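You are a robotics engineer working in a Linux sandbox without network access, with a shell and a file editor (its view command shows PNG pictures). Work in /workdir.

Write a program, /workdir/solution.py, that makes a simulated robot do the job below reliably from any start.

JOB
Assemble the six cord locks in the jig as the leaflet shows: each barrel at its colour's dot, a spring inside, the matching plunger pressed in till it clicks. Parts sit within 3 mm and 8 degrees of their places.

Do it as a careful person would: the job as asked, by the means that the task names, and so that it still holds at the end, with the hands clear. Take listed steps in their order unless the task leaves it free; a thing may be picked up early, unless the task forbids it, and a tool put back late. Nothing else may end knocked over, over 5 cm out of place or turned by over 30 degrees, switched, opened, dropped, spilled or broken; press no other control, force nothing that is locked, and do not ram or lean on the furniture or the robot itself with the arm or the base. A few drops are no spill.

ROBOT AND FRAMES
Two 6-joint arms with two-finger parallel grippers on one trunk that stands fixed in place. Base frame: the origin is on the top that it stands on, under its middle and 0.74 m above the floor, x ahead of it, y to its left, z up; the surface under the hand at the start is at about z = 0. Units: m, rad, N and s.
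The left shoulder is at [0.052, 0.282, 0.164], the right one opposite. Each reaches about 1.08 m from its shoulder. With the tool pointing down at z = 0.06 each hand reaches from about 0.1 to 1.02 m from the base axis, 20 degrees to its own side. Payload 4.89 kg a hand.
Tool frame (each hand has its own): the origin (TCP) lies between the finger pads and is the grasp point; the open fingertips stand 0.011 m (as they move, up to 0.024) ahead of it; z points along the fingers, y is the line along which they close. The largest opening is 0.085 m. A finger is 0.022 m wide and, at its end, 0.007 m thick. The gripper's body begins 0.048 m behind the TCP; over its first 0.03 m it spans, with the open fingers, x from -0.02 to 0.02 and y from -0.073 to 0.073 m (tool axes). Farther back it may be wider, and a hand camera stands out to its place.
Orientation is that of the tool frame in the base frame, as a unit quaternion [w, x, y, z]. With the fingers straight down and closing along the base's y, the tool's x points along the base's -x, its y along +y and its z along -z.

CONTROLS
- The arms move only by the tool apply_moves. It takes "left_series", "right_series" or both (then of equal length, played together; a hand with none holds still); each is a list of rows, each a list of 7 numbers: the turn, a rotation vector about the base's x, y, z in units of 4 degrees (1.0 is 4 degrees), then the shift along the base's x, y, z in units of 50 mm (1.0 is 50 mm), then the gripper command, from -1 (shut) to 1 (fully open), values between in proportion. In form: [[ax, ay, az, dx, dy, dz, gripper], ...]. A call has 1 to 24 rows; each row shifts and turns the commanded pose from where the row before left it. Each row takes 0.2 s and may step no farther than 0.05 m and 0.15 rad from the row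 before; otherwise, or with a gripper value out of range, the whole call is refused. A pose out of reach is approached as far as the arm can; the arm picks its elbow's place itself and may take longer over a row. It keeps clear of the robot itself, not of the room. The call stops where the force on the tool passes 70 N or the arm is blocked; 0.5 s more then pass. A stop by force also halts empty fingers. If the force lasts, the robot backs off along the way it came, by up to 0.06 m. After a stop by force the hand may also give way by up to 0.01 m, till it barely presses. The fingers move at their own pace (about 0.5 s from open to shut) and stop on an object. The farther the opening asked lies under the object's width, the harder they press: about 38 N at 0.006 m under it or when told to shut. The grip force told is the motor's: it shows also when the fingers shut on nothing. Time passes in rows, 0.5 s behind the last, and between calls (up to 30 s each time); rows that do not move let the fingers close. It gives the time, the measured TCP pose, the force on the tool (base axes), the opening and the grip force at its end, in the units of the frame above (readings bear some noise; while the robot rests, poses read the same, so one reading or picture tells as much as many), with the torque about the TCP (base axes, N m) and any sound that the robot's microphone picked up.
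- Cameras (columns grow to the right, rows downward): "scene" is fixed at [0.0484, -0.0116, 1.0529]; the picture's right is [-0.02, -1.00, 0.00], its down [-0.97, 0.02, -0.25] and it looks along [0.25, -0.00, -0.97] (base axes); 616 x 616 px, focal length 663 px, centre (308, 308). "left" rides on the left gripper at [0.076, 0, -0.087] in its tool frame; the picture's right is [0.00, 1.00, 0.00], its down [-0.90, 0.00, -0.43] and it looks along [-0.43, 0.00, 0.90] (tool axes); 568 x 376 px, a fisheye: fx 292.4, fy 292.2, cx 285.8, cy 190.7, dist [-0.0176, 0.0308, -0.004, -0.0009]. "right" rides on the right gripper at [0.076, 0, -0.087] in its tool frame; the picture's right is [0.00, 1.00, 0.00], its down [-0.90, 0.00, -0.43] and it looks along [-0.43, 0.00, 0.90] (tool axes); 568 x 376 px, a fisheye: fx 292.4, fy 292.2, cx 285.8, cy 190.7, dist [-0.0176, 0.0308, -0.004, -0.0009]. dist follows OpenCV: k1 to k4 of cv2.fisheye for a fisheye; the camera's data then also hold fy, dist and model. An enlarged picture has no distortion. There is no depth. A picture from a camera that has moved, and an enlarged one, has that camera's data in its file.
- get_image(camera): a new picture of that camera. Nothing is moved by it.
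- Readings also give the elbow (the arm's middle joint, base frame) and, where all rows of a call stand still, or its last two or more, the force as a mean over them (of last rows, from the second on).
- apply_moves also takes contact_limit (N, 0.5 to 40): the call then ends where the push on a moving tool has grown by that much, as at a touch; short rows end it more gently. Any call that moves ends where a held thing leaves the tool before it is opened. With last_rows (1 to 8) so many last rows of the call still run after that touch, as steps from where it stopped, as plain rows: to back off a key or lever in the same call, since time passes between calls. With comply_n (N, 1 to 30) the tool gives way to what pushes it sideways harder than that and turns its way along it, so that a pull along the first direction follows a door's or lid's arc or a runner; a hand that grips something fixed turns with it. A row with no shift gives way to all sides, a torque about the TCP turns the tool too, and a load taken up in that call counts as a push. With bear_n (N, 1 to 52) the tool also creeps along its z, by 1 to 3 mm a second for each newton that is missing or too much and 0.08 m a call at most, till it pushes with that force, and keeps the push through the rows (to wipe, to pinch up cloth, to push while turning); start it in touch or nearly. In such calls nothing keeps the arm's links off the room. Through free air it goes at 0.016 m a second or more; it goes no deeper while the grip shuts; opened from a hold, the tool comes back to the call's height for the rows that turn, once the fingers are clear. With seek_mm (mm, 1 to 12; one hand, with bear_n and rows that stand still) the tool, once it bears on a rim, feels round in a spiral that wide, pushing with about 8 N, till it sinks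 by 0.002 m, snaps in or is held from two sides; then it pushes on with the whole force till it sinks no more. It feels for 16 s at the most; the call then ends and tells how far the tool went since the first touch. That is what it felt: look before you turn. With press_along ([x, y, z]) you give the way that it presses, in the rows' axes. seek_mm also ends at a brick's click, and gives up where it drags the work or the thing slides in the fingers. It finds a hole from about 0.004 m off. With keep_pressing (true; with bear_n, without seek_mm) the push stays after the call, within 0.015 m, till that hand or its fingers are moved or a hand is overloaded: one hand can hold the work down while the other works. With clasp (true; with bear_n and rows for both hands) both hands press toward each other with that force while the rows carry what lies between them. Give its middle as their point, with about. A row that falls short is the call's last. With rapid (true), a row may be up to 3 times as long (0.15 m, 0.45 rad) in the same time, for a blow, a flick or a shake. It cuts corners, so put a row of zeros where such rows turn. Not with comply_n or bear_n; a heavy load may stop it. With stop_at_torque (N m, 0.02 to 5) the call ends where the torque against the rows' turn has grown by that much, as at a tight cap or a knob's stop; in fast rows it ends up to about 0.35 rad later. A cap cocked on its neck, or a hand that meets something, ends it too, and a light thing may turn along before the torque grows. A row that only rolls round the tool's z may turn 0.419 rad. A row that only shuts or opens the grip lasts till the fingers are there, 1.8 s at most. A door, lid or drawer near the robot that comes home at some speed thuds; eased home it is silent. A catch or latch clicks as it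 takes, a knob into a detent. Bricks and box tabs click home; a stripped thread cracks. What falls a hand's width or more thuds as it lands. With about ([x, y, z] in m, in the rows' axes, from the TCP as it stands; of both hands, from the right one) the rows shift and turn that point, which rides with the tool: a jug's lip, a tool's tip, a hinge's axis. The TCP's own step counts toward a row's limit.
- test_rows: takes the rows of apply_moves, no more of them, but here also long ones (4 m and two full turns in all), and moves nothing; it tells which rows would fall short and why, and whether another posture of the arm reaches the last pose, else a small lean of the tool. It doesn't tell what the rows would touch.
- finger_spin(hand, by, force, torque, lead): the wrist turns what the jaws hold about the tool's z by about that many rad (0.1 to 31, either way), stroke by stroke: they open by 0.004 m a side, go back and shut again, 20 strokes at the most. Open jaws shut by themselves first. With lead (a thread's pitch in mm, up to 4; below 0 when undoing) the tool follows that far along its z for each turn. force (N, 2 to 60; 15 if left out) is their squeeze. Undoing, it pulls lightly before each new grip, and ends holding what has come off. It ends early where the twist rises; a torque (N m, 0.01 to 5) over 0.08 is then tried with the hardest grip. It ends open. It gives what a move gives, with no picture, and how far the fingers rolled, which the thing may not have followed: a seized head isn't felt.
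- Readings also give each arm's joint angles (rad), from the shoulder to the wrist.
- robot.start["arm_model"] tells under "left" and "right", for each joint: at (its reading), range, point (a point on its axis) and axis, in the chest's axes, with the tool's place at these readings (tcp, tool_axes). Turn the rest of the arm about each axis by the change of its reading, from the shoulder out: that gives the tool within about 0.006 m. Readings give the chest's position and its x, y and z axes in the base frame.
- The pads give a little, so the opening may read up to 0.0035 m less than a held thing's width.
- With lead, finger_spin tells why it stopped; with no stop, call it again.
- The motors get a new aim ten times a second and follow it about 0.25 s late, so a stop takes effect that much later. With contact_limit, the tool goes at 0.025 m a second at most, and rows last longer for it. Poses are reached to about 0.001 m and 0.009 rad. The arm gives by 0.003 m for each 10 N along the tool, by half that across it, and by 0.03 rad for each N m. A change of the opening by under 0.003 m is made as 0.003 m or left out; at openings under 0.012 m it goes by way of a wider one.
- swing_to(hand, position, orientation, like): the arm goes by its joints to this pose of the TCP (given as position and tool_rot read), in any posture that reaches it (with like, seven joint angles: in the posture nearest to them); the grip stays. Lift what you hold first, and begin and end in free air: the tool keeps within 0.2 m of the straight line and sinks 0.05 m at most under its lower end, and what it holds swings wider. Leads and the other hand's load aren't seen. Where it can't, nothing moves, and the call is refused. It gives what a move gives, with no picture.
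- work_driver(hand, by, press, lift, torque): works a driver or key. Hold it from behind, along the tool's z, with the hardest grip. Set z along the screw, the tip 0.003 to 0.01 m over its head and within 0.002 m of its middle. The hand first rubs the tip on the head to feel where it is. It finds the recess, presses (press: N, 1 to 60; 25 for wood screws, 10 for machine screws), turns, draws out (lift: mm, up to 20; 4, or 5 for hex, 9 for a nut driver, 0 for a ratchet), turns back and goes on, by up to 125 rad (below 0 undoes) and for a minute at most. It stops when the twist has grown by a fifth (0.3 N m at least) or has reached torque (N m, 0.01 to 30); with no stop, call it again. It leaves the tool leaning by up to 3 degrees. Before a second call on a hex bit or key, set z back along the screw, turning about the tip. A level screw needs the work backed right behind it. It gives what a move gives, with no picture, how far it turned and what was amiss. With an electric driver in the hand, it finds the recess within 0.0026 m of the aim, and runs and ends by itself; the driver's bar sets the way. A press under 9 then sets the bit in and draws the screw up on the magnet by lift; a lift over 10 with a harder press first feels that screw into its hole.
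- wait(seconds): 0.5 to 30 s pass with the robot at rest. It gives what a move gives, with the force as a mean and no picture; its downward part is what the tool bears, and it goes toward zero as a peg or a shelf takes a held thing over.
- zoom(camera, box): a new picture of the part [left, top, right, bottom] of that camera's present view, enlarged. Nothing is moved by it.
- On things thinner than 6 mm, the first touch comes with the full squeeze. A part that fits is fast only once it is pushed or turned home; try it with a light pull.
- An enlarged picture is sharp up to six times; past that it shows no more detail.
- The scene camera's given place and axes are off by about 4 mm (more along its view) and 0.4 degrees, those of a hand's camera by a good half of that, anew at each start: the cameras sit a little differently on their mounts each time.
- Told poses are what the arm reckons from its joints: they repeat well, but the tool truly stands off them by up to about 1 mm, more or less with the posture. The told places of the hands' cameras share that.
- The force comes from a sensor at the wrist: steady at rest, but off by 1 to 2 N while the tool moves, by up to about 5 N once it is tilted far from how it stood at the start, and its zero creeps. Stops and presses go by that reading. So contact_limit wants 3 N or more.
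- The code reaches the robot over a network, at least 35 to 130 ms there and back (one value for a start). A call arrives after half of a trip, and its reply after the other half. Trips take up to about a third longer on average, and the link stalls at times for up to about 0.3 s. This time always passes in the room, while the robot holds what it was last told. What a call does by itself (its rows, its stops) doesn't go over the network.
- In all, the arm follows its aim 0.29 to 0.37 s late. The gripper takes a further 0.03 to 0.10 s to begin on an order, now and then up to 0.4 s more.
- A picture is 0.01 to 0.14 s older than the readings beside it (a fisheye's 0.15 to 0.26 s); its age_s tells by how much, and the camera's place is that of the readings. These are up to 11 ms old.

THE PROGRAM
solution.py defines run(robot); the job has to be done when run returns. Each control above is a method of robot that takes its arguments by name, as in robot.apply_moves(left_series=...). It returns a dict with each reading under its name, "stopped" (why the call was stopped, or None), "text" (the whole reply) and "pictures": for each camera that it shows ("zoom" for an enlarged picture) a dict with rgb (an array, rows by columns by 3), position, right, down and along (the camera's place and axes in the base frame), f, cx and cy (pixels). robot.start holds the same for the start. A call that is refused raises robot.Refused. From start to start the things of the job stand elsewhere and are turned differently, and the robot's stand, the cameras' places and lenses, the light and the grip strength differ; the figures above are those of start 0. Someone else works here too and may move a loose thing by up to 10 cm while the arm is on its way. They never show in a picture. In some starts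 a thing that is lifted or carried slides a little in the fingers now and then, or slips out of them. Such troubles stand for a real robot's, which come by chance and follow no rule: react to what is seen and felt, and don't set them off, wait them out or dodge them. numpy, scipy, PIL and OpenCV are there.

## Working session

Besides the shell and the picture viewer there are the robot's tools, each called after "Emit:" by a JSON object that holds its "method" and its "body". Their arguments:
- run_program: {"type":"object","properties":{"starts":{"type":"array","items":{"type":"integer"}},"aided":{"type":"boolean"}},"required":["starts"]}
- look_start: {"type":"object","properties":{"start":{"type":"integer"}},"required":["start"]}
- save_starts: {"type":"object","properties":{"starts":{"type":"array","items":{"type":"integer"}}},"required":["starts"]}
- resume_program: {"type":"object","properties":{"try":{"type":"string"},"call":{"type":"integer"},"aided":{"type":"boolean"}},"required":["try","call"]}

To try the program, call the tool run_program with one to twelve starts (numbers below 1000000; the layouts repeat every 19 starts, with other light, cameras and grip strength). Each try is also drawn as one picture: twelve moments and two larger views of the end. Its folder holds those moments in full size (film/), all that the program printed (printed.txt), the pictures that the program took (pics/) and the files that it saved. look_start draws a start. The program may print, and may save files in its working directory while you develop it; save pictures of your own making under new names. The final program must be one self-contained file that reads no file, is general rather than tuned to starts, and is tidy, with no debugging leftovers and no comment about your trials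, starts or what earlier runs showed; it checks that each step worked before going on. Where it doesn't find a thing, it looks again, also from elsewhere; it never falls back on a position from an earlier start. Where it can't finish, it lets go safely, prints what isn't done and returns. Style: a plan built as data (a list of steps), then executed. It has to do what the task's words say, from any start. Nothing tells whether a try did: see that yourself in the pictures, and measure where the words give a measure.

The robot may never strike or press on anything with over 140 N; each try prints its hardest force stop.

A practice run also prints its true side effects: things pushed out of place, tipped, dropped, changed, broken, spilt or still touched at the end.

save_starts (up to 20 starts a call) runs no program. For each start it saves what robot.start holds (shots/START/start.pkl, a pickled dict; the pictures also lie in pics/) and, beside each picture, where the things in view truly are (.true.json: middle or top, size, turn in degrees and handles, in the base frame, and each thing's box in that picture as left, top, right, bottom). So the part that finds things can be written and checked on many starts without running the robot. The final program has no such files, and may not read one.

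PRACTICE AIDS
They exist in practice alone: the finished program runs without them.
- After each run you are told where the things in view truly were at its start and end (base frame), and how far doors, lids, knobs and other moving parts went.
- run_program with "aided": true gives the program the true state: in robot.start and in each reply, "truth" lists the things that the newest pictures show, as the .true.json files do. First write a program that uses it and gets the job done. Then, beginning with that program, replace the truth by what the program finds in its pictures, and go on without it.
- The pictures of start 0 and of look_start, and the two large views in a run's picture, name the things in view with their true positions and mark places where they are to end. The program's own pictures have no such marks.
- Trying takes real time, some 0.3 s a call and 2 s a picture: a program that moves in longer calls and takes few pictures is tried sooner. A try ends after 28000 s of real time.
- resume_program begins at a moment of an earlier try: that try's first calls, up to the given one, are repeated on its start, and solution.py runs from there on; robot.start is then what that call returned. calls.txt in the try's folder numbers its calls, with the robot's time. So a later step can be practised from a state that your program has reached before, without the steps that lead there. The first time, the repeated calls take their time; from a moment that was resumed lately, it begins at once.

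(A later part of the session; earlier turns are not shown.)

```bash
cd /workdir && cat src/j_work.py
```

```text
# ---------------------------------------------------------------- the hands at work

SQUEEZE = {BARREL: 4.5 * MM, SPRING: 3 * MM, PLUNGER: 6 * MM}
TOUCH, FEEL, PRESSES = 4, 8, (20, 35, 50)
MOST_SKEW = 3.5 * DEG


class Bench:
    """Both hands and what they know of the table.  One works while the other is parked."""

    def __init__(self, robot):
        readings = dict(robot.start)
        self.hands = {name: Hand(robot, name, readings) for name in SIDE}
        self.hand = self.hands["right"]
        self.table = Table()
        self.load = self.grasp = None
        self.failed = []            # tool poses at which a grasp went wrong
        self.empty = []             # places where a part seemed to be and was not
        self.given_up = Counter()   # parts that a whole search did not find
        self.count = Counter()

    # -- moving and looking

    def use(self, name):
        if name != self.hand.name:
            self.park()
            self.hand = self.hands[name]

    def park(self):
        self.travel(park_pose(self.hand.name))

    def travel(self, T):
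        load = None
        if self.load:
            load = np.c_[carry(self.grasp.held, Box(pose(), self.load.kind.half).corners()), np.full(8, 2 * MM)]
        route = Room(self.table, self.hand.name).route(self.hand.aim, T, self.hand.gap, load)
        if route is None:
            raise Trouble("there is no free way for the arm")
        self.hand.follow(route)
        self.check_grip()
        if not self.hand.is_at(T):
            raise Trouble("the arm fell short")

    def lower(self, T):
        """Comes down gently to the pose; returns how far above it something was felt, else 0."""
        felt = self.hand.move(T, stride=3 * MM, contact_limit=TOUCH)
        self.hand.rest()
        self.check_grip()
        return self.hand.pose[2, 3] - T[2, 3] if felt else 0.0

    def lift(self, height=HOVER):
        self.hand.move(shifted(self.hand.aim, height * Z))
        self.check_grip()

    def check_grip(self):
        hand = self.hand
        if self.load and (hand.read("finger_force") < 12 or abs(hand.gap - self.grasp.width) > 1.2 * MM): DEBUG(f'weak gap {hand.gap * 1000:.1f} asked {hand.asked * 1000:.1f} F {hand.read("finger_force")}')
        if self.load and hand.read("finger_force") < 4 and hand.gap < hand.asked + MM:
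            self.load = None
            raise Trouble("it is not in the fingers")
        if self.load and abs(hand.gap - self.grasp.width) > 3 * MM:
            self.grasp.width = hand.gap
            raise Trouble("it has turned in the fingers")

    def look(self, points=None):
        view = self.hand.look(points)
        view.body = body_solids({name: hand.pose for name, hand in self.hands.items()})
        return view

    def look_at(self, points, slants, distances, **wishes):
        name, T = vantage(self.table, self.hand, np.mean(points, 0), np.array(slants) * DEG, distances, **wishes)
        self.use(name)
        self.travel(T)
        return self.look(points)

    def vary(self, what, *choices):
        """The next of these choices, so that a repeated look is from elsewhere."""
        self.count[what] += 1
        return choices[(self.count[what] - 1) % len(choices)]

    # -- finding things

    def get_ready(self):
        """Parks the hands, finds where their cameras sit, and finds the leaflet that stands in their way."""
        inward, views = self.vary("park", 0, 0.3, -0.2), []
        for hand in self.hands.values():
            hand.grip(FULL_GAP)
            hand.move(shifted(hand.aim, max(0, 0.43 - hand.aim[2, 3]) * Z))
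            hand.move(park_pose(hand.name, inward))
        for hand in self.hands.values():
            mount, share = measure_mount(hand.look(carry(hand.pose, [[0, 0.06, 0.012], [0, -0.06, 0.012]])))
            DEBUG(f'mount {(mount - CAMERA_MOUNT)[:3, 3] * 1000} {share:.2f}')
            if share > hand.mount_share:
                hand.mount, hand.mount_share = mount, share
            views.append(hand.look())
        for hand in self.hands.values():
            hand.move(park_pose(hand.name))
        if min(hand.mount_share for hand in self.hands.values()) < 0.6 and self.count["park"] < 3:
            raise Trouble("the fingers do not show well")
        self.table.find_leaflet(views)

    def tile(self, x, y, half, **how):
        return self.look_at(np.array([[x + dx, y + dy, 0] for dx, dy in product((-half, half), repeat=2)]), **how)

    def survey(self):
        """Looks over the whole table and notes afresh what lies where."""
        table, views, aside = self.table, [], self.vary("survey", 0, 0.04, -0.04)
        for k, y in enumerate((-0.46, -0.23, 0.0, 0.21, 0.42)[::-SIDE[self.hand.name]]):
            for x, slant in ((0.15, -15), (0.43, 12))[::1 if k % 2 else -1]:
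                with suppress(Trouble):
                    views.append(self.tile(x, y + aside, 0.15, slants=[slant, 0], distances=[0.47, 0.55], yaw=0))
        if table.jig is None:
            rough = table.find_jig(views)
            view = self.look_at(carry(rough, 1.15 * DOTS), [0, 12], [0.26, 0.33], yaw=heading(rough[:3, 0]))
            jig, share = fit(rough, [seat.dot(view, behind_fingers(view)) for seat in table.seats], [4 * MM, 4 * MM, 0, 0, 0, 0.03])
            DEBUG(f'jig {(jig - rough)[:3, 3] * 1000} {jig[:3, 3] * 1000} {heading(jig[:3, 0]) / DEG:.1f} {share:.2f}')
            if share < 0.6:
                raise Trouble("the jig's dots do not show well")
            table.jig = jig
        table.find_racks(views)
        table.find_tray(views)
        table.parts = []
        for view in views:
            table.notice(view)
        DEBUG(f'survey {len(views)} views {len(table.parts)} parts racks {len(table.racks)} tray {table.tray is not None} lacking {[(k.name, c) for k, c in self.lacking()]}')

    def candidates(self):
        return [part for part in self.table.parts if sum(apart(part.place, place) < 0.01 for place in self.empty) < 2]

    def lacking(self):
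        wanted = Counter((kind, seat.colour_of(kind)) for seat in self.table.seats for kind in KINDS if kind not in seat.holds)
        return wanted - Counter((part.kind, part.colour) for part in self.candidates())

    def search(self):
        """Looks for the parts that are lacking: over the table, into the seats, then closely and from all sides."""
        near = self.hand.aim[:3, 3]
        self.survey()
        for seat in sorted(self.table.seats, key=lambda seat: apart(seat.frame(self.table.jig, BARREL)[:3, 3], near)):
            if (seat.due, seat.colour_of(seat.due)) in self.lacking():
                self.note(seat)
        places = np.array(list(product(np.arange(0.06, 0.62, 0.17), np.arange(-0.6, 0.7, 0.17))))
        places = sorted(places[self.table.covers(np.c_[places, np.zeros(len(places))])], key=lambda place: apart(place, near))
        rounds = [(slant, place) for some in (places[:6], places[6:]) for slant in (5, 25, -25) for place in some]
        for slant, (x, y) in rounds:
            if not self.lacking() - self.given_up:
                return
            DEBUG(f'search {x:.2f} {y:.2f} for {[(k.name, c) for k, c in self.lacking()]}')
            with suppress(Trouble):
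                self.table.notice(self.tile(x, y, 0.1, slants=[slant, 0], distances=[0.34, 0.45, 0.55], yaw=heading((x + 0.2, y)) * (slant > 5)))
        self.given_up = self.lacking()
        self.count["vain search"] += 1

    def inspect(self, part):
        """Looks at a part from two sides and notes how it lies."""
        how = dict(slants=[25, -25, 12, 35], distances=[0.21, 0.27, 0.35])
        first = self.look_at(around(part.place, 0.018), **how)
        second = self.look_at(around(part.place, 0.018), suits=lambda toward: toward @ unit(first.eye - part.place) < 0.77, **how)
        found = identify(self.table, part, [first, second])
        DEBUG(f'inspect {part} -> {found} {found.place * 1000} axis {found.pose[:3, 2] * 10} x {found.pose[:3, 0] * 10} q {found.quality:.2f}')
        self.table.parts.remove(part)
        if found.quality < (0.4 if found.kind is SPRING else 0.6):
            self.empty.append(part.place)
            raise Trouble(f"the {part} is not where it seemed to be")
        self.table.parts.append(found)
        if found.kind is BARREL:
            self.find_open_end(found)
        return found

    def find_open_end(self, barrel):
        """Turns what is known of a barrel so that its top is its open end."""
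        flip = pose(axes=turn(X * np.pi))
        for _ in range(2):
            end = barrel.pose[:3, 2]
            with suppress(Trouble):
                view = self.look_at(around(barrel.place + 0.013 * end, 0.014), [0, 12] if barrel.upright else [50, -50, 38, -38],
                                    [0.2, 0.27], yaw=heading(end), suits=lambda toward: toward @ end > 0.55)
                barrel.pose = barrel.pose if is_hollow(view, barrel) else barrel.pose @ flip
                return
            barrel.pose = barrel.pose @ flip

    def choose(self, seat):
        """The part to move for this seat, with its pose well known: one that lies in the way, else the surest that suits."""
        kind, home = seat.due, seat.frame(self.table.jig, BARREL)[:3, 3]
        for part in self.candidates():
            if apart(part.place, home) < 0.022:
                return self.inspect(part)

        def mishaps(part):
            return sum(apart(place, part.place) < 0.03 for place in self.empty + [T[:3, 3] for T in self.failed])

        while parts := [part for part in self.candidates() if part.colour == seat.colour_of(kind) and (part.kind is kind or not part.sure)]:
            part = min(parts, key=lambda part: (part.kind is not kind, mishaps(part), not part.sure, -part.quality))
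            part = part if part.sure and not mishaps(part) else self.inspect(part)
            if part.kind is kind:
                return part
        if self.count["vain search"] < 2:
            self.given_up, self.empty = Counter(), []
        raise Trouble(f"no {seat.colour_of(kind)} {kind.name} is to be found")

    def look_into(self, seat, turned=0.0):
        points = around(seat.frame(self.table.jig, BARREL)[:3, 3] + 0.015 * Z, 0.013)
        return self.look_at(points, [0], [0.18, 0.24, 0.32], yaw=split_yaw(self.hand.aim[:3, :3])[0] + turned)

    def note(self, seat):
        """Looks into a seat; notes and returns whether the part that was due sits in it."""
        found = any(seat_content(self.table, seat, self.look_into(seat, turned)) is seat.due for turned in (0, np.pi / 2))
        if found:
            seat.holds.append(seat.due)
        return found

    # -- handling parts

    def pick(self, part, grasp):
        self.failed.append(grasp.tool)
        self.use(grasp.hand)
        self.hand.grip(grasp.opening)
        up = unit(Z - grasp.tool[2, 1] * grasp.tool[:3, 1])
        self.travel(shifted(grasp.tool, HOVER * up))
        seen = refit(self.table, part, self.look(around(part.place, 0.018)))
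        DEBUG(f'refit {(seen.place - part.place) * 1000} {rotvec(seen.pose[:3, :3] @ part.pose[:3, :3].T)[2] / DEG:.0f} q {seen.quality:.2f}')
        self.table.parts.remove(part)
        if seen.quality < 0.6:
            self.empty.append(part.place)
            raise Trouble(f"the {part} is no longer there")
        tool = seen.pose @ inverse(part.pose) @ grasp.tool
        self.hand.move(shifted(tool, 0.6 * HOVER * up))
        short = self.lower(tool)
        if short > 1.5 * MM:
            self.table.parts.append(replace(seen, sure=False))
            raise Trouble(f"the fingers met something {short / MM:.0f} mm too early")
        self.hand.grip(grasp.width - SQUEEZE[part.kind])
        self.hand.rest()
        off_aim = (inverse(self.hand.pose) @ tool)[:3, 3] * [1, 0, 1]
        self.load, self.grasp = seen, replace(grasp, held=shifted(grasp.held, off_aim))
        DEBUG(f'grip gap {self.hand.gap * 1000:.1f} of {grasp.width * 1000:.1f} F {self.hand.read("finger_force")} off {off_aim * 1000}')
        self.check_grip()
        self.lift()
        self.failed.pop()

    def let_go(self):
        self.load = None
        self.hand.grip(self.grasp.width + 8 * MM)
        self.lift()

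    def lay_down(self, goal):
        """Lays the load on the table in this pose."""
        tool = goal @ inverse(self.grasp.held)
        self.travel(shifted(tool, HOVER * Z))
        self.lower(shifted(tool, -0.5 * MM * Z))
        part = replace(self.load, pose=goal, floor=0.0, sure=False)
        self.let_go()
        self.table.parts.append(part)

    def line_up(self, seat):
        """Measures the load and the seat in one view; returns the tool pose that brings them together."""
        grasp = self.grasp
        self.travel(shifted(grasp.goal @ inverse(grasp.held), HOVER * Z))
        view = self.look(np.vstack([around((self.hand.pose @ grasp.held)[:3, 3], 0.016),
                                    around(grasp.goal[:3, 3] * [1, 1, 0] + 0.02 * Z, 0.024)]))
        held, share = in_fingers(self.table, self.load, grasp.held, view)
        DEBUG(f'held {(held - grasp.held)[:3, 3] * 1000} {rotvec(held[:3, :3] @ grasp.held[:3, :3].T) / DEG} share {share:.2f}')
        if share > 0.5:
            grasp.held = held
        shift, share = seat_in_view(self.table, seat, view, replace(self.load, pose=view.tool @ grasp.held, floor=0.0).solids())
        DEBUG(f'seat {shift * 1000} share {share:.2f}')
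        return shifted(grasp.goal, shift) @ inverse(grasp.held)

    def insert(self, seat):
        """Sets the load into the seat, feeling round for the mouth if it meets the rim."""
        kind, snaps = self.load.kind, self.hand.snaps
        depth = kind.mouth - (self.grasp.goal[2, 3] - kind.half[2])
        for spiral in (4, 6, 8):
            tool = self.line_up(seat)
            self.hand.move(shifted(tool, (depth + 5 * MM) * Z))
            short = self.lower(tool)
            DEBUG(f'lower short {short * 1000:.1f} of {depth * 1000:.1f} at {(self.hand.pose - tool)[:3, 3] * 1000}')
            if short > 2 * MM and self.hand.snaps == snaps:
                self.hand.bear(FEEL, 2, seek_mm=spiral)
                self.check_grip()
                short = self.hand.pose[2, 3] - tool[2, 3]
                DEBUG(f'sought at {(self.hand.pose - tool)[:3, 3] * 1000}')
            seat.clicked = kind is PLUNGER and self.hand.snaps > snaps
            if short < depth / 2 or seat.clicked:
                return self.let_go()
            self.lift(HOVER - short)
        raise Trouble("it does not go in")

    def put_aside(self):
        """Lays the load on a free spot, held as it is."""
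        room = Room(self.table, self.hand.name)
        carried = self.hand.aim @ self.grasp.held
        for spot, yaw in product(free_spots(self.table, carried[:3, 3]), (0, 45, -45, 90, -90, 180)):
            axes = turn(Z * yaw * DEG) @ carried[:3, :3]
            goal = pose(spot + Z * self.load.kind.height(axes), axes)
            tool = goal @ inverse(self.grasp.held)
            if room.arm_cost(tool, self.hand.gap) < 2 and room.for_fingers(shifted(tool, 5 * MM * Z), self.hand.gap + 8 * MM) > 3 * MM:
                return self.lay_down(goal)

    def recover(self):
        """Leaves the hand empty and in free air."""
        with suppress(Trouble):
            if self.load:
                self.put_aside()
        with suppress(Trouble):
            if self.load:
                self.lower(shifted(self.hand.aim, -self.hand.aim[2, 3] * Z))
        self.load = None
        if self.hand.aim[2, 3] < 0.075:
            self.hand.grip(max(self.hand.asked, self.hand.gap + 8 * MM * (self.hand.read("finger_force") > 1)))
            self.lift(0.08 - self.hand.aim[2, 3])

    # -- the steps of the plan

    def fit_part(self, seat):
        """Brings the part that is due into the seat, or at least to where it is better to take."""
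        kind = seat.due
        if self.lacking() - self.given_up:
            self.search()
            if seat.due is not kind:
                return
        part = self.choose(seat)
        planner = Planner(self.table, part, self.hand.name, self.failed)
        grasp = planner.plan(seat) if (part.kind, part.colour) == (kind, seat.colour_of(kind)) else planner.to_table(seat)
        if grasp.cost == np.inf:
            self.failed.append(part.pose)
            raise Trouble(f"the {part} cannot be gripped where it lies")
        DEBUG(f'{part} for {seat.index} at {part.place * 1000} {grasp.hand} c{grasp.cost:.1f} {DESC(grasp.tool)}>{DESC(grasp.goal @ inverse(grasp.held))} {"" if grasp.direct else "STAGE"}')
        self.pick(part, grasp)
        if not grasp.direct:
            return self.lay_down(grasp.goal)
        self.insert(seat)
        if not self.note(seat):
            seat.clicked = False
            raise Trouble("it does not sit in its seat")

    def stand_over(self, tips, yaws, gap):
        """Brings a hand above the pose that puts its fingertips here, at one of the yaws; returns that pose."""
        rooms = {name: Room(self.table, name) for name in SIDE}
        now = split_yaw(self.hand.aim[:3, :3])[0]

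        def cost(name, yaw):
            tool = pose(tips + tip(gap) * Z, tool_axes(yaw))
            return rooms[name].arm_cost(tool, gap) + hand_cost(name, self.hand.name, tips) + 0.1 * abs(wrap(yaw - now)), name, tool

        _, name, tool = min((cost(*choice) for choice in product(SIDE, yaws)), key=lambda option: option[0])
        self.use(name)
        self.hand.grip(gap)
        self.travel(shifted(tool, (0.07 - tips[2]) * Z))
        return tool

    def press(self, seat):
        """Presses the plunger with the shut fingertips till it clicks."""
        top = seat.frame(self.table.jig, PLUNGER)[:3, 3] + PLUNGER.half[2] * Z
        tool = self.stand_over(top, np.arange(4) * np.pi / 2, 0.0)
        snaps = self.hand.snaps
        short = self.lower(shifted(tool, -3 * MM * Z))
        for force in PRESSES:
            if self.hand.snaps == snaps:
                self.hand.bear(force, 8)
                DEBUG(f'press {seat.index} touch {short * 1000 - 3:.1f} force {force} {self.hand.read("force")} depth {(self.hand.pose[2, 3] - tool[2, 3]) * 1000:.1f} snaps {self.hand.snaps - snaps}')
        self.lift(0.025)
        seat.clicked = self.hand.snaps > snaps
        if not seat.clicked:
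            raise Trouble("it did not click")

    def straighten(self, seat):
        """Checks how the finished lock stands in the play of its ring, and turns it straight if need be."""
        head, skew, in_place = top_face(self.table, seat, PLUNGER, self.look_into(seat, self.vary(seat, 0, np.pi / 2)))
        if not in_place:
            raise Trouble("the lock does not show as it should")
        seat.straight = abs(skew) < MOST_SKEW
        if not seat.straight:
            width = 2 * PLUNGER.half[1]
            tool = self.stand_over(head[:3, 3] * [1, 1, 0] + 0.031 * Z, heading(head[:3, 0]) + np.array([0, np.pi]), width + 12 * MM)
            if self.lower(tool) < 3 * MM:
                self.hand.grip(width - SQUEEZE[BARREL])
                self.hand.move(pose(tool[:3, 3], turn(Z * -skew) @ tool[:3, :3]))
                self.hand.grip(width + 12 * MM)
            self.lift()


# ---------------------------------------------------------------- the plan

MOST_TRIES = 10


@dataclass
class Step:
    """Something to do, the test of whether it is done, and the step that has to be done before."""
    name: str
    action: Callable
    is_done: Callable
    after: "Step" = None
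    tries: int = 0

    def is_due(self):
        return self.tries < MOST_TRIES and not self.is_done() and (self.after is None or self.after.is_done())


def make_plan(bench):
    """The steps in the leaflet's order."""
    table = bench.table

    def fitting(kind, seat, after):
        return Step(f"{kind.name} into seat {seat.index + 1}", partial(bench.fit_part, seat), lambda: kind in seat.holds, after)

    def pressing(seat, after):
        return Step(f"press at seat {seat.index + 1}", partial(bench.press, seat), lambda: seat.clicked, after)

    def checking(seat, after):
        return Step(f"straighten the lock in seat {seat.index + 1}", partial(bench.straighten, seat), lambda: seat.straight, after)

    ready = Step("get ready", bench.get_ready, lambda: table.leaflet is not None)
    survey = Step("find the jig and the parts", bench.survey, lambda: table.jig is not None, ready)
    barrels = [fitting(BARREL, seat, survey) for seat in table.seats]
    springs = [fitting(SPRING, seat, after) for seat, after in zip(table.seats, barrels)]
    plungers = [fitting(PLUNGER, seat, after) for seat, after in zip(table.seats, springs)]
    presses = [pressing(seat, after) for seat, after in zip(table.seats, plungers)]
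    checks = [checking(seat, after) for seat, after in zip(table.seats, presses)]
    clear = Step("clear the hands", bench.park, lambda: bench.hand.is_at(park_pose(bench.hand.name)))
    return [ready, survey, *barrels, *springs, *plungers, *presses, *checks, clear]


def run(robot):
    bench = Bench(robot)
    plan = make_plan(bench)
    while step := next(filter(Step.is_due, plan), None):
        step.tries += 1
        try:
            step.action()
        except (Trouble, robot.Refused) as trouble:
            print(f"{step.name}: {trouble}")
            bench.recover()
    undone = [step.name for step in plan if not step.is_done()]
    print("Not done: " + "; ".join(undone) if undone else "All six cord locks are assembled.")
```

```bash
cd /workdir && cat dev_log.py off.py t_plan.py t6.py; ls; ls runs | tail -20
```

```text
import pickle,sys,time,traceback
np.set_printoptions(precision=1,suppress=True,linewidth=200)
MAXCALLS=1300; MAXTROUBLES=9; VIEWS=[]; LOG=[]; STATE={}
def DEBUG(s):
    b=STATE.get('bench'); LOG.append(f"[{b.hand.readings['t']:.0f} v{len(VIEWS)-1} c{STATE.get('calls',0)}] {s}")
def DESC(T):
    y,t=split_yaw(T[:3,:3]); return f"{wrap(y)/DEG:.0f}/{t[1]/DEG:.0f}"
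_print=print
def print(*a):
    STATE['troubles']=STATE.get('troubles',0)+1; _print(*a); DEBUG('!! '+' '.join(map(str,a)))
_init=Bench.__init__
class _Robot:
    def __init__(s,r): s.r=r; s.start=r.start; s.Refused=r.Refused
    def __getattr__(s,n):
        def f(**k):
            STATE['calls']=STATE.get('calls',0)+1
            if STATE['calls']>MAXCALLS or STATE.get('troubles',0)>MAXTROUBLES: raise RuntimeError('dev guard')
            r=getattr(s.r,n)(**k); STATE['truth']=r.get('truth') if r.get('pictures') else STATE.get('truth')
            if r.get('heard') or (r.get('stopped') and 'as much as was asked' not in r['stopped']): DEBUG(f">> {n} heard={r.get('heard')} stopped={(r.get('stopped') or '').split(';')[0][-90:]}")
            return r
        return f
def _new(self,robot): _init(self,_Robot(robot)); STATE['bench']=self
Bench.__init__=_new
def pack(tb):
    return dict(jig=tb.jig,tray=tb.tray,racks={k.name:(b.frame,b.half) for k,b in tb.racks.items()},leaflet=(tb.leaflet.frame,tb.leaflet.half) if tb.leaflet else None,
      parts=[(p.kind.name,p.colour,p.pose,p.floor,p.sure,p.quality) for p in tb.parts],seats=[(s.colour,[k.name for k in s.holds]) for s in tb.seats])
_look=Hand.look
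def _logged(self,points=None):
    v=_look(self,points); b=STATE['bench']; f=sys._getframe(1); names=[]
    while f: names.append(f.f_code.co_name); f=f.f_back
    tag=[n for n in names if n not in('look','look_at','tile')][0]
    g=b.grasp
    VIEWS.append(dict(hand=self.name,picture={k:(x if k!='rgb' else cv2.imencode('.png',x)[1]) for k,x in v.picture.items()},tool=v.tool,mount=v.mount,gap=v.gap,focus=v.focus,tag=tag,t=self.readings['t'],table=pack(b.table),truth=STATE.get('truth'),
       load=(b.load.kind.name,b.load.colour,g.held,g.goal) if b.load else None))
    T=STATE.get('truth') or []
    if T and b.load:
        P=v.tool@g.held; t=min(T,key=lambda t:np.linalg.norm(t['centre']-P[:3,3]))
        DEBUG(f"TRUE held {t['name']} {(t['centre']-P[:3,3])*1000} tilt {t.get('tilt')} yaw {t.get('yaw')}")
    elif T and tag in('look_into',):
        DEBUG('TRUE '+'; '.join(f"{t['name']} {np.round(np.array(t['centre'])*1000).astype(int)} y{t.get('yaw')} t{t.get('tilt')}" for t in T if apart(t['centre'],v.focus)<0.012))
    return v
Hand.look=_logged
_run=run
def run(robot):
    t0=time.time()
    try: _run(robot)
    except Exception: LOG.append(traceback.format_exc()); _print(traceback.format_exc()[-900:])
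    LOG.append(f'real {time.time()-t0:.0f} cpu {time.process_time():.0f}')
    pickle.dump(VIEWS,open('views.pkl','wb')); open('log.txt','w').write('\n'.join(LOG)+'\n')
import os; os.environ['OMP_NUM_THREADS']='1'; os.environ['OPENBLAS_NUM_THREADS']='1'
import glob,pickle,json,time,sys
exec(compile(''.join(open(f).read() for f in sorted(glob.glob('/workdir/src/[a-z]_*.py'))),'lib.py','exec'))
open('/workdir/lib.py','w').write(''.join(open(f).read() for f in sorted(glob.glob('/workdir/src/[a-z]_*.py'))))
np.set_printoptions(precision=3,suppress=True,linewidth=160)
SURVEYS={int(d.split('start')[1])%19:d for d in sorted(glob.glob('/workdir/runs/008_*')+glob.glob('/workdir/runs/009_*')+glob.glob('/workdir/runs/010_*'))}
def load(d,mounts=None):
    out=[]
    for e in pickle.load(open(d+'/views.pkl','rb')):
        p=dict(e['picture']); p['rgb']=cv2.imdecode(p['rgb'],cv2.IMREAD_COLOR)
        v=View(p,e['tool'],mounts[e['hand']] if mounts else e['mount'],e['gap'],e.get('focus')); v.hand=e['hand']; v.t=e['t']; v.tag=e.get('tag'); v.body=body_solids({v.hand:v.tool,OTHER[v.hand]:park_pose(OTHER[v.hand])}); out.append(v)
    return out
def remount(v,mount):
    w=View(v.picture,v.tool,mount,v.gap,v.focus); w.hand=v.hand; w.t=v.t; w.tag=v.tag; w.body=v.body; return w
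def truth(i):
    seen={}
    for c in ['scene','left','right']:
        for t in json.load(open(f'/workdir/shots/{i}/pics/000_{c}.true.json'))['things']:
            seen[(t['name'],tuple(t['centre']))]=t
    return list(seen.values())
def show(ims,cols=4,size=None,out='/workdir/v/a.png'):
    ims=[np.dstack([i]*3) if i.ndim==2 else i for i in ims]
    ims=[np.clip(i,0,255).astype(np.uint8) for i in ims]
    if size: ims=[cv2.resize(i,None,fx=size/i.shape[1],fy=size/i.shape[1],interpolation=cv2.INTER_AREA if size<i.shape[1] else cv2.INTER_CUBIC) for i in ims]
    H=max(i.shape[0] for i in ims); W=max(i.shape[1] for i in ims)
    G=np.zeros(((len(ims)+cols-1)//cols*H,cols*W,3),np.uint8)
    for k,i in enumerate(ims): G[k//cols*H:k//cols*H+i.shape[0],k%cols*W:k%cols*W+i.shape[1]]=i
    cv2.imwrite(out,G[...,::-1])
def drawn(v,solids,im=None,col=(0,255,0)):
    im=v.rgb.copy() if im is None else im
    for s in solids:
        h=cv2.convexHull(np.clip(v.project(s),-2e4,2e4).astype(np.float32)); cv2.polylines(im,[np.round(h*8).astype(np.int32)],True,col,1,cv2.LINE_AA,3)
    return im
def label(im,s,at=(4,14),col=(255,0,255)):
    cv2.putText(im,str(s),(int(at[0]),int(at[1])),0,0.45,col,1,cv2.LINE_AA); return im
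def load_cal(d):
    V=load(d); M={}
    for v in V:
        if v.warp is None and v.picture['f']<520 and v.gap>0.08: M[v.hand]=measure_mount(v)[0]
    return [remount(v,M[v.hand]) for v in V]
def old_views(tag,run='runs/006_start15'):
    out=[]
    for e in pickle.load(open(run+'/log.pkl','rb')):
        if e['tag']==tag:
            p=e['pic']; h=e['cam']
            told=Rotation.from_matrix(np.c_[p["right"],p["down"],p["along"]]).as_matrix()
            off={'right':(-4.2,-2.0,4.4),'left':(0.8,1.8,1.3)}[h]; rot={'right':(0.0045,-0.001,0.0017),'left':(0,0,0)}[h]
            m=pose(CAMERA_MOUNT[:3,3]+np.array(off)*MM,CAMERA_MOUNT[:3,:3]@turn(rot))
            out.append(View(p,pose(e['read'][h+'_position'],told@CAMERA_MOUNT[:3,:3].T),m,e['read'][h+'_finger_gap']))
    return out
def ortho(v,T,z,ext,res=0.25*MM):
    xs=np.arange(ext[0],ext[1],res); ys=np.arange(ext[2],ext[3],res)
    P=carry(T,np.stack([*np.meshgrid(xs,ys,indexing='ij'),np.full((len(xs),len(ys)),z)],-1))
    return v.sample(v.rgb,v.project(P))
def surveyed(i):
    A=load_cal(SURVEYS[i]); V=[v for v in A if v.warp is None and v.picture['f']>700]
    tb=Table(); tb.find_leaflet([v for v in A if v.warp is not None]); tb.jig=tb.find_jig(V); tb.find_racks(V); tb.find_tray(V)
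    for v in V: tb.notice(v)
    return tb,A,V
def merged_truth(i):
    out=[]
    for t in truth(i):
        if not any(np.linalg.norm(np.subtract(t['centre'],o['centre']))<0.003 for o in out): out.append(t)
    return out
KINDS={k.name:k for k in (BARREL,SPRING,PLUNGER)}
def stored(i):
    d=pickle.load(open('/workdir/tables.pkl','rb'))[i]; tb=Table(); tb.jig=d['jig']; tb.tray=d['tray']
    tb.racks={KINDS[n]:Box(*v) for n,v in d['racks'].items()}; tb.leaflet=Box(*d['leaflet'])
    tb.seats=[Seat(k,c) for k,c in enumerate(['yellow','yellow','blue','blue','red','red'])]
    tb.parts=[Part(KINDS[k],c,T,f,s,q) for k,c,T,f,s,q in d['parts']]
    return tb
def plan_view(tb,res=1.6*MM):
    im=np.full((int(0.75/res),int(1.2/res),3),235,np.uint8)
    px=lambda p:np.round(np.c_[(0.6-p[:,1])/res,(0.68-p[:,0])/res]).astype(np.int32)
    def poly(p,c): cv2.fillConvexPoly(im,cv2.convexHull(px(p)),c)
    for b in [tb.leaflet]: poly(b.corners(),(255,255,255))
    for b in tb.racks.values(): poly(b.corners(),(200,160,110))
    for b in tb.tray_boxes()[:1]+tb.jig_boxes()[:2]: poly(b.corners(),(160,160,170))
    for b in tb.rings(): poly(b.corners(),(60,60,60))
    for n in SIDE: cv2.circle(im,tuple(px(arm_base(n)[None])[0]),int(0.075/res),(120,170,220),-1)
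    cv2.circle(im,tuple(px(np.zeros((1,3)))[0]),int(0.05/res),(70,70,70),-1)
    for p in tb.parts:
        for s in p.solids(): poly(s,{'red':(220,0,0),'blue':(0,0,220),'yellow':(220,190,0),'steel':(0,150,0)}[p.colour])
    return im
KINDS=(BARREL,SPRING,PLUNGER); KN={k.name:k for k in KINDS}
def DEBUG(s): print(s)
def unpack(d):
    tb=Table(); tb.jig=d['jig']; tb.tray=d['tray']
    tb.racks={KN[n]:Box(*v) for n,v in d['racks'].items()}; tb.leaflet=Box(*d['leaflet']) if d['leaflet'] else None
    tb.seats=[Seat(k,c,[KN[n] for n in h]) for k,(c,h) in enumerate(d.get('seats') or [(c,[]) for c in ['yellow','yellow','blue','blue','red','red']])] 
    tb.parts=[Part(KN[k],c,T,f,s,q) for k,c,T,f,s,q in d['parts']]
    return tb
def stored(i): return unpack(pickle.load(open('/workdir/tables.pkl','rb'))[i])
def loadrun(d):
    d=d if d.startswith('/') or d.startswith('runs') else sorted(glob.glob(f'/workdir/runs/*_start{d}'))[-1]
    V=load(d)
    for v,e in zip(V,pickle.load(open(d+'/views.pkl','rb'))): v.table=unpack(e['table']); v.truth=e['truth']; v.load=e['load']
    return V
exec(open('off.py').read())
def desc(T):
    y,t=split_yaw(T[:3,:3]); return f"{wrap(y)/DEG:.0f}/{t[1]/DEG:.0f}"
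def simulate(i,verbose=False):
    tb=stored(i); busy='left'; at={n:park_pose(n) for n in SIDE}; out=[]; worst=0
    for kind in (BARREL,SPRING,PLUNGER):
        for seat in tb.seats:
            c=[p for p in tb.parts if p.kind is kind and p.colour in (seat.colour,'steel')]
            if not c: out.append('missing'); seat.holds.append(kind); continue
            part=c[0]
            for n in range(3):
                t0=time.time(); g=Planner(tb,part,busy,[]).plan(seat); dt=time.time()-t0
                if g.cost==np.inf: out.append(f'NONE {part} {part.place*1000}'); break
                if g.hand!=busy:
                    if Room(tb,busy).route(at[busy],park_pose(busy),0.03) is None: out.append('NOPARK')
                    at[busy]=park_pose(busy); busy=g.hand
                R=Room(tb,busy,part); end=g.goal@inverse(g.held); t0=time.time()
                r1=R.route(at[busy],shifted(g.tool,HOVER*Z),g.opening); load=carry_balls(g.held,balls_along(-Z*0.004,Z*0.004,0.01,0.01))
                r2=R.route(shifted(g.tool,HOVER*Z),shifted(end,0.025*Z),g.width,load); dr=time.time()-t0
                at[busy]=shifted(end,HOVER*Z)
                s=f"{kind.name[0]}{seat.index}{g.hand[0].upper()} c{g.cost:.1f} {desc(g.tool)}>{desc(end)} o{(g.opening-g.width)*1000:.0f} h{(g.held@np.r_[0,0,np.mean(kind.handle),1])[0]*1000:.0f},{(tip(g.width)-(g.held@np.r_[0,0,np.mean(kind.handle),1])[2])*1000:.1f} {'' if g.direct else 'STAGE'+str((g.goal[:2,3]*1000).round())} r{len(r1) if r1 else 'NO'},{len(r2) if r2 else 'NO'} t{dt:.1f},{dr:.1f}"
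                if verbose or not g.direct or g.cost>4 or not r1 or not r2 or dt+dr>3: out.append(s+f' @{(part.place[:2]*1000).round()}')
                if g.direct: break
                part.pose=g.goal
            tb.parts.remove(part); seat.holds.append(kind)
    return out
if __name__=='__main__':
    v='-v' in sys.argv
    for i in [int(a) for a in sys.argv[1:] if a!='-v'] or range(19):
        print(i,*simulate(i,v),sep='\n   ',flush=True)
exec(open('off.py').read())
V=loadrun(sys.argv[1]); idx=[int(a) for a in sys.argv[2:]]
show([label(V[k].rgb.copy(),f'{k} {V[k].tag}') for k in idx],4,380)
ba.py
ba15.npy
ba2.py
build.sh
dev_log.py
ed.py
exp1.py
exp2.py
exp3.py
exp4.py
exp5.py
exp_base.py
explib.py
fing.py
geo.py
grid.py
lib.py
lst.py
mont.py
off.py
parts.py
pics
runs
shots
solution.py
src
start0
survey_prog.py
t1.py
t2.py
t3.py
t4.py
t5.py
t6.py
t7.py
t8.py
t_plan.py
t_survey.py
tables.pkl
v
010_start30
010_start31
010_start32
010_start33
010_start34
010_start35
010_start36
010_start37
011_start15
012_start15
013_start15
014_start15
015_start15
016_start15
017_start15
018_start15
019_start15
020_start15
021_start0
021_start15
```

```bash
cd /workdir && cat runs/021_start15/log.txt | cut -c1-170 | head -150; ls runs/021_start15 runs/021_start15/film | head -40
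```

```text
[9 v0 c6] mount [0.6 1.8 1.6] 0.90
[10 v2 c9] mount [-3.8 -2.2  4.6] 0.92
[54 v14 c46] jig [-1.4 -0.1  0. ] [321.2  69.6   0. ] 0.1 1.00
[54 v14 c46] survey 10 views 18 parts racks 2 tray True lacking []
[54 v14 c46] yellow barrel for 0 at [351.  376.6  17.2] left c0.4 72/0>-90/-0 
[61 v15 c50] refit [0.4 2.4 0. ] 8 q 0.99
[68 v15 c55] grip gap 14.7 of 14.9 F 20.1 off [-0.3  0.  -0.2]
[77 v16 c60] TRUE held yellow barrel [0.1 0.7 0.4] tilt 0 yaw 81.0
[77 v16 c60] held [0.1 0.1 0.1] [-0.   0.2  4.5] share 0.88
[77 v16 c60] seat [ 0.   0.3 -0. ] share 1.00
[81 v16 c63] lower short 6.6 of 10.0 at [-0.   0.1  6.6]
[81 v16 c64] >> apply_moves heard=None stopped=stopped in row 2 (left hand): it sank and bears again, or is held from two sides
[88 v16 c64] sought at [ 0.7 -1.1  0.1]
[92 v17 c69] TRUE yellow barrel [345 -43  26] y86.0 t0
[92 v17 c69] top barrel share 1.00 off 0.2 -2.8
[92 v17 c69] content 0 yellow due barrel dark 0.14 ring -0.2 rim 136
[92 v17 c69] yellow barrel for 1 at [392.3 328.5  17.2] left c0.5 90/0>-90/-0 
[102 v18 c74] refit [0.2 1.8 0. ] 7 q 0.97
[109 v18 c79] grip gap 14.7 of 14.9 F 20.6 off [ 0.  -0.   0.1]
[120 v19 c84] TRUE held yellow barrel [ 0.2 -0.   0.9] tilt 0 yaw 89.0
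[120 v19 c84] held [-0.1  0.1 -0.1] [-0.   0.4  0.6] share 0.97
[120 v19 c84] seat [-0.   0.4 -0. ] share 1.00
[124 v19 c87] lower short 0.0 of 10.0 at [-0.1 -0.4 -0. ]
[129 v20 c92] TRUE yellow barrel [345   3  26] y90.0 t0
[129 v20 c92] top barrel share 1.00 off 1.0 0.9
[129 v20 c92] content 1 yellow due barrel dark 0.17 ring -0.3 rim 150
[129 v20 c92] blue barrel for 2 at [399.3 418.2  17.2] left c0.5 -72/0>-90/-0 
[136 v21 c96] refit [ 0.3  0.9 -0. ] -2 q 1.00
[144 v21 c101] grip gap 14.7 of 14.9 F 21.0 off [-0.2 -0.   0.8]
[149 v22 c105] TRUE held blue barrel [0.6 0.7 0. ] tilt 0 yaw -90.0
[149 v22 c105] held [ 0.1 -0.   0. ] [-0.   0.2 -0.1] share 1.00
[149 v22 c105] seat [-0.   0.3 -0. ] share 1.00
[153 v22 c108] lower short 0.0 of 10.0 at [ 0.1 -0.2  0.4]
[158 v23 c113] TRUE blue barrel [345  48  26] y-91.0 t0
[158 v23 c113] top barrel share 0.92 off 0.8 2.3
[158 v23 c113] content 2 blue due barrel dark 0.11 ring -0.5 rim 125
[158 v23 c113] blue barrel for 3 at [346.5 333.4  17.2] left c0.5 90/0>-90/-0 
[167 v24 c118] refit [0.9 0.8 0. ] -1 q 1.00
[175 v24 c123] grip gap 14.7 of 14.9 F 20.6 off [-0.3  0.  -0.1]
[184 v25 c128] TRUE held blue barrel [ 0.8  0.8 -0. ] tilt 0 yaw 80.0
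[184 v25 c128] held [0.  0.3 0.1] [-0.  -0.1  1.6] share 0.76
[184 v25 c128] seat [ 0.2  0.2 -0. ] share 1.00
[188 v25 c131] lower short 6.9 of 10.0 at [0.3 0.4 6.9]
[188 v25 c132] >> apply_moves heard=None stopped=stopped in row 2 (left hand): it sank and bears again, or is held from two sides
[194 v25 c132] sought at [ 0.7  0.1 -0.3]
[198 v26 c137] TRUE blue barrel [345  93  26] y84.0 t0
[198 v26 c137] top barrel share 0.83 off 0.9 0.7
[198 v26 c137] content 3 blue due barrel dark 0.13 ring -0.7 rim 135
[198 v26 c137] red barrel for 4 at [354.7 421.9  17.2] left c0.5 72/0>-90/-0 
[206 v27 c141] refit [ 0.5  1.5 -0. ] -0 q 0.99
[213 v27 c146] grip gap 14.7 of 14.9 F 20.3 off [-0.1  0.  -0.1]
[222 v28 c151] TRUE held red barrel [ 0.4 -0.1  0.4] tilt 0 yaw 90.0
[222 v28 c151] held [ 0.  -0.  -0.1] [-0.   0.7  0.8] share 1.00
[222 v28 c151] seat [ 0.3  0.3 -0. ] share 1.00
[226 v28 c154] lower short 0.0 of 10.0 at [ 0.2 -0.2  0.2]
[231 v29 c159] TRUE red barrel [345 137  26] y91.0 t0
[231 v29 c159] top barrel share 1.00 off 0.7 2.1
[231 v29 c159] content 4 red due barrel dark 0.12 ring -0.6 rim 122
[231 v29 c159] red barrel for 5 at [396.  373.1  17.2] left c0.5 90/0>-90/-0 
[240 v30 c164] refit [0.2 2.2 0. ] 4 q 0.97
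[248 v30 c169] grip gap 14.7 of 14.9 F 21.0 off [ 0.3 -0.  -0.2]
[257 v31 c174] TRUE held red barrel [0.6 0.8 0.9] tilt 0 yaw 89.0
[257 v31 c174] held [-0.  0. -0.] [-0.   0.3 -0. ] share 1.00
[257 v31 c174] seat [ 0.3  0.2 -0. ] share 1.00
[261 v31 c177] lower short 0.0 of 10.0 at [ 0.3 -0.4  0.1]
[266 v32 c182] TRUE red barrel [345 183  26] y89.0 t0
[266 v32 c182] top barrel share 1.00 off 0.9 0.6
[266 v32 c182] content 5 red due barrel dark 0.12 ring -0.8 rim 135
[266 v32 c182] steel spring for 0 at [140.5  71.1   8. ] left c1.0 90/0>-90/-0 
[275 v33 c187] refit [-0.9 -0.5 -0. ] 0 q 0.89
[282 v33 c192] grip gap 7.6 of 8.0 F 36.2 off [-0.3  0.  -0.4]
[291 v34 c197] TRUE held small spring [ 0.3  0.2 -0.4] tilt 1 yaw -126.0
[291 v34 c197] held [-0.8  0.  -0.6] [0.  0.2 0. ] share 0.34
[291 v34 c197] seat [-0.2  0.1  0. ] share 0.88
[295 v34 c200] lower short 0.0 of 8.0 at [ 0.  -0.4  0.1]
[300 v35 c205] TRUE small spring [345 -43  22] y-145.0 t0; yellow barrel [345 -43  26] y86.0 t0
[300 v35 c205] top barrel share 1.00 off 0.1 -3.0
[300 v35 c205] content 0 yellow due spring dark 0.08 ring 4.9 rim 137
[300 v35 c205] steel spring for 1 at [153.7 173.6   8. ] left c0.8 -90/10>-90/10 
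[306 v36 c209] refit [ 1.3  0.9 -0. ] -0 q 0.89
[313 v36 c214] grip gap 7.6 of 8.0 F 34.4 off [ 0.5 -0.  -0.4]
[318 v37 c218] TRUE held small spring [ 0.1 -0.7 -0.6] tilt 0 yaw 178.0
[318 v37 c218] held [-0.1  0.2  0. ] [-0.  -0.7 -0.1] share 0.56
[318 v37 c218] seat [0.2 0.3 0. ] share 0.88
[322 v37 c221] lower short 0.0 of 8.0 at [ 0.6 -0.3 -0.6]
[326 v38 c226] TRUE small spring [345   3  22] y178.0 t0; yellow barrel [345   3  26] y90.0 t0
[326 v38 c226] top barrel share 1.00 off 0.9 0.7
[326 v38 c226] content 1 yellow due spring dark 0.12 ring 4.9 rim 152
[326 v38 c226] steel spring for 2 at [295.8 134.9   8. ] left c0.8 -30/0>-90/-0 
[333 v39 c230] refit [-2.1 -0.1 -0. ] 0 q 0.95
[340 v39 c235] grip gap 7.6 of 8.0 F 36.0 off [ 0.6  0.  -0.5]
[345 v40 c239] TRUE held small spring [ 0.1  0.1 -0.2] tilt 1 yaw -98.0
[345 v40 c239] held [-0.6 -0.1 -0.7] [0.  0.9 0. ] share 0.68
[345 v40 c239] seat [ 0.1  0.2 -0. ] share 0.78
[349 v40 c242] lower short 0.0 of 8.0 at [ 0.1  0.1 -0.1]
[354 v41 c247] TRUE small spring [345  48  22] y-113.0 t0; blue barrel [345  48  26] y-91.0 t0
[354 v41 c247] top barrel share 0.92 off 0.9 2.4
[354 v41 c247] content 2 blue due spring dark 0.13 ring 7.0 rim 127
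[354 v41 c247] steel spring for 3 at [111.8  60.8   8. ] left c0.8 -90/0>-90/-0 
[359 v42 c251] refit [ 1.4  1.  -0. ] -0 q 0.88
[366 v42 c256] grip gap 7.1 of 8.0 F 36.5 off [ 0.2 -0.   0.2]
[371 v43 c260] TRUE held small spring [ 0.7 -0.4 -0.5] tilt 0 yaw 16.0
[371 v43 c260] held [-0.2  0.2 -0.1] [-0.  -0.1 -0.1] share 0.32
[371 v43 c260] seat [ 0.1  0.3 -0. ] share 0.78
[375 v43 c263] lower short 0.0 of 8.0 at [ 0.  -0.2 -0.3]
[379 v44 c268] TRUE blue barrel [345  93  26] y84.0 t0; small spring [345  93  22] y17.0 t0
[379 v44 c268] top barrel share 0.85 off 0.8 0.5
[379 v44 c268] content 3 blue due spring dark 0.14 ring 4.0 rim 125
[379 v44 c268] steel spring for 4 at [136.5   8.7   8. ] left c0.8 -135/0>-90/-0 
[385 v45 c272] refit [-0.7  0.3 -0. ] -0 q 0.87
[392 v45 c277] grip gap 7.1 of 8.0 F 36.1 off [-0.2 -0.  -0. ]
[397 v46 c281] TRUE held small spring [ 0.6 -0.5 -1. ] tilt 0 yaw -44.0
[397 v46 c281] held [-0.1  0.  -0.1] [-0. -0. -0.] share 0.00
[397 v46 c281] seat [0.5 0.5 0. ] share 0.80
[401 v46 c284] lower short 0.0 of 8.0 at [-0.1 -0.3 -0.1]
[406 v47 c289] TRUE red barrel [345 137  26] y91.0 t0; small spring [345 137  22] y-45.0 t0
[406 v47 c289] top barrel share 1.00 off 0.5 1.9
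[406 v47 c289] content 4 red due spring dark 0.10 ring 5.8 rim 109
[406 v47 c289] steel spring for 5 at [180.3 -61.2   8. ] right c0.9 90/0>90/0 
[417 v48 c294] refit [-0.3  0.5 -0. ] -0 q 0.94
[424 v48 c299] grip gap 7.1 of 8.0 F 36.3 off [-0.2 -0.   0.1]
[429 v49 c303] TRUE held small spring [ 0.2 -0.6  0.1] tilt 1 yaw -161.0
[429 v49 c303] held [0.3 0.  0.2] [-0.  -0.1  0. ] share 0.37
[429 v49 c303] seat [1.1 0.7 0. ] share 0.85
[433 v49 c306] lower short 0.0 of 8.0 at [ 0.2 -0.4 -0. ]
[444 v50 c312] TRUE red barrel [345 183  26] y89.0 t0; small spring [345 183  22] y-178.0 t0
[444 v50 c312] top barrel share 1.00 off 1.4 0.2
[444 v50 c312] content 5 red due spring dark 0.07 ring 5.0 rim 87
[444 v50 c312] yellow plunger for 0 at [ 253.7 -275.2   16.5] left c1.0 -90/0>-90/-0 
[453 v51 c317] refit [-1.3  0.2 -0. ] -6 q 1.00
[460 v51 c322] grip gap 14.7 of 14.9 F 26.2 off [-0.8 -0.  -0.4]
[465 v52 c326] TRUE held yellow barrel [  0.8  -0.5 -50.9] tilt 0 yaw 86.0
[465 v52 c326] held [-0.3  0.1 -0. ] [-0.   1.2  3.2] share 0.79
[465 v52 c326] seat [-0.2  0.3  0. ] share 0.87
[469 v52 c329] lower short 0.0 of 8.0 at [1.  0.4 0.1]
[473 v53 c334] TRUE small spring [345 -43  22] y-145.0 t0; yellow barrel [345 -43  26] y86.0 t0
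[473 v53 c334] top barrel share 0.34 off 0.8 -8.8
[473 v53 c334] content 0 yellow due plunger dark 1.03 ring -0.0 rim 153
[473 v53 c334] top plunger share 1.00 off 0.5 -4.4
[480 v55 c340] inspect yellow plunger -> yellow plunger [402.  -46.5   7.1] axis [8.4 5.1 1.7] x [-5.   8.6 -1.2] q 0.97
[480 v55 c340] yellow plunger for 1 at [402.  -46.5   7.1] left c2.6 31/30>7/-50 
[488 v56 c344] refit [ 0.2 -0.3 -0. ] -0 q 0.98
[495 v56 c349] grip gap 19.5 of 19.9 F 24.7 off [-0.2 -0.   1.1]
[501 v57 c353] TRUE held yellow barrel [  1.4   0.2 -51.5] tilt 0 yaw 90.0
[501 v57 c353] held [-0.1 -0.   0.2] [ 0.   0.2 -0.3] share 0.97
[501 v57 c353] seat [0.9 0.7 0. ] share 1.00
[505 v57 c356] lower short 0.0 of 8.0 at [0.1 0.1 0.4]
[510 v58 c361] TRUE small spring [345   3  22] y178.0 t0; yellow barrel [345   3  26] y90.0 t0
[510 v58 c361] top barrel share 0.41 off 0.6 2.6
[510 v58 c361] content 1 yellow due plunger dark 1.02 ring 0.1 rim 119
runs/021_start15:
calls.txt
film
film.png
log.txt
pics
printed.txt
solution.py
views.pkl

runs/021_start15/film:
00_0s.png
01_36s.png
02_60s.png
03_100s.png
04_140s.png
05_175s.png
06_245s.png
07_305s.png
08_420s.png
09_621s.png
10_690s.png
11_850s.png
```

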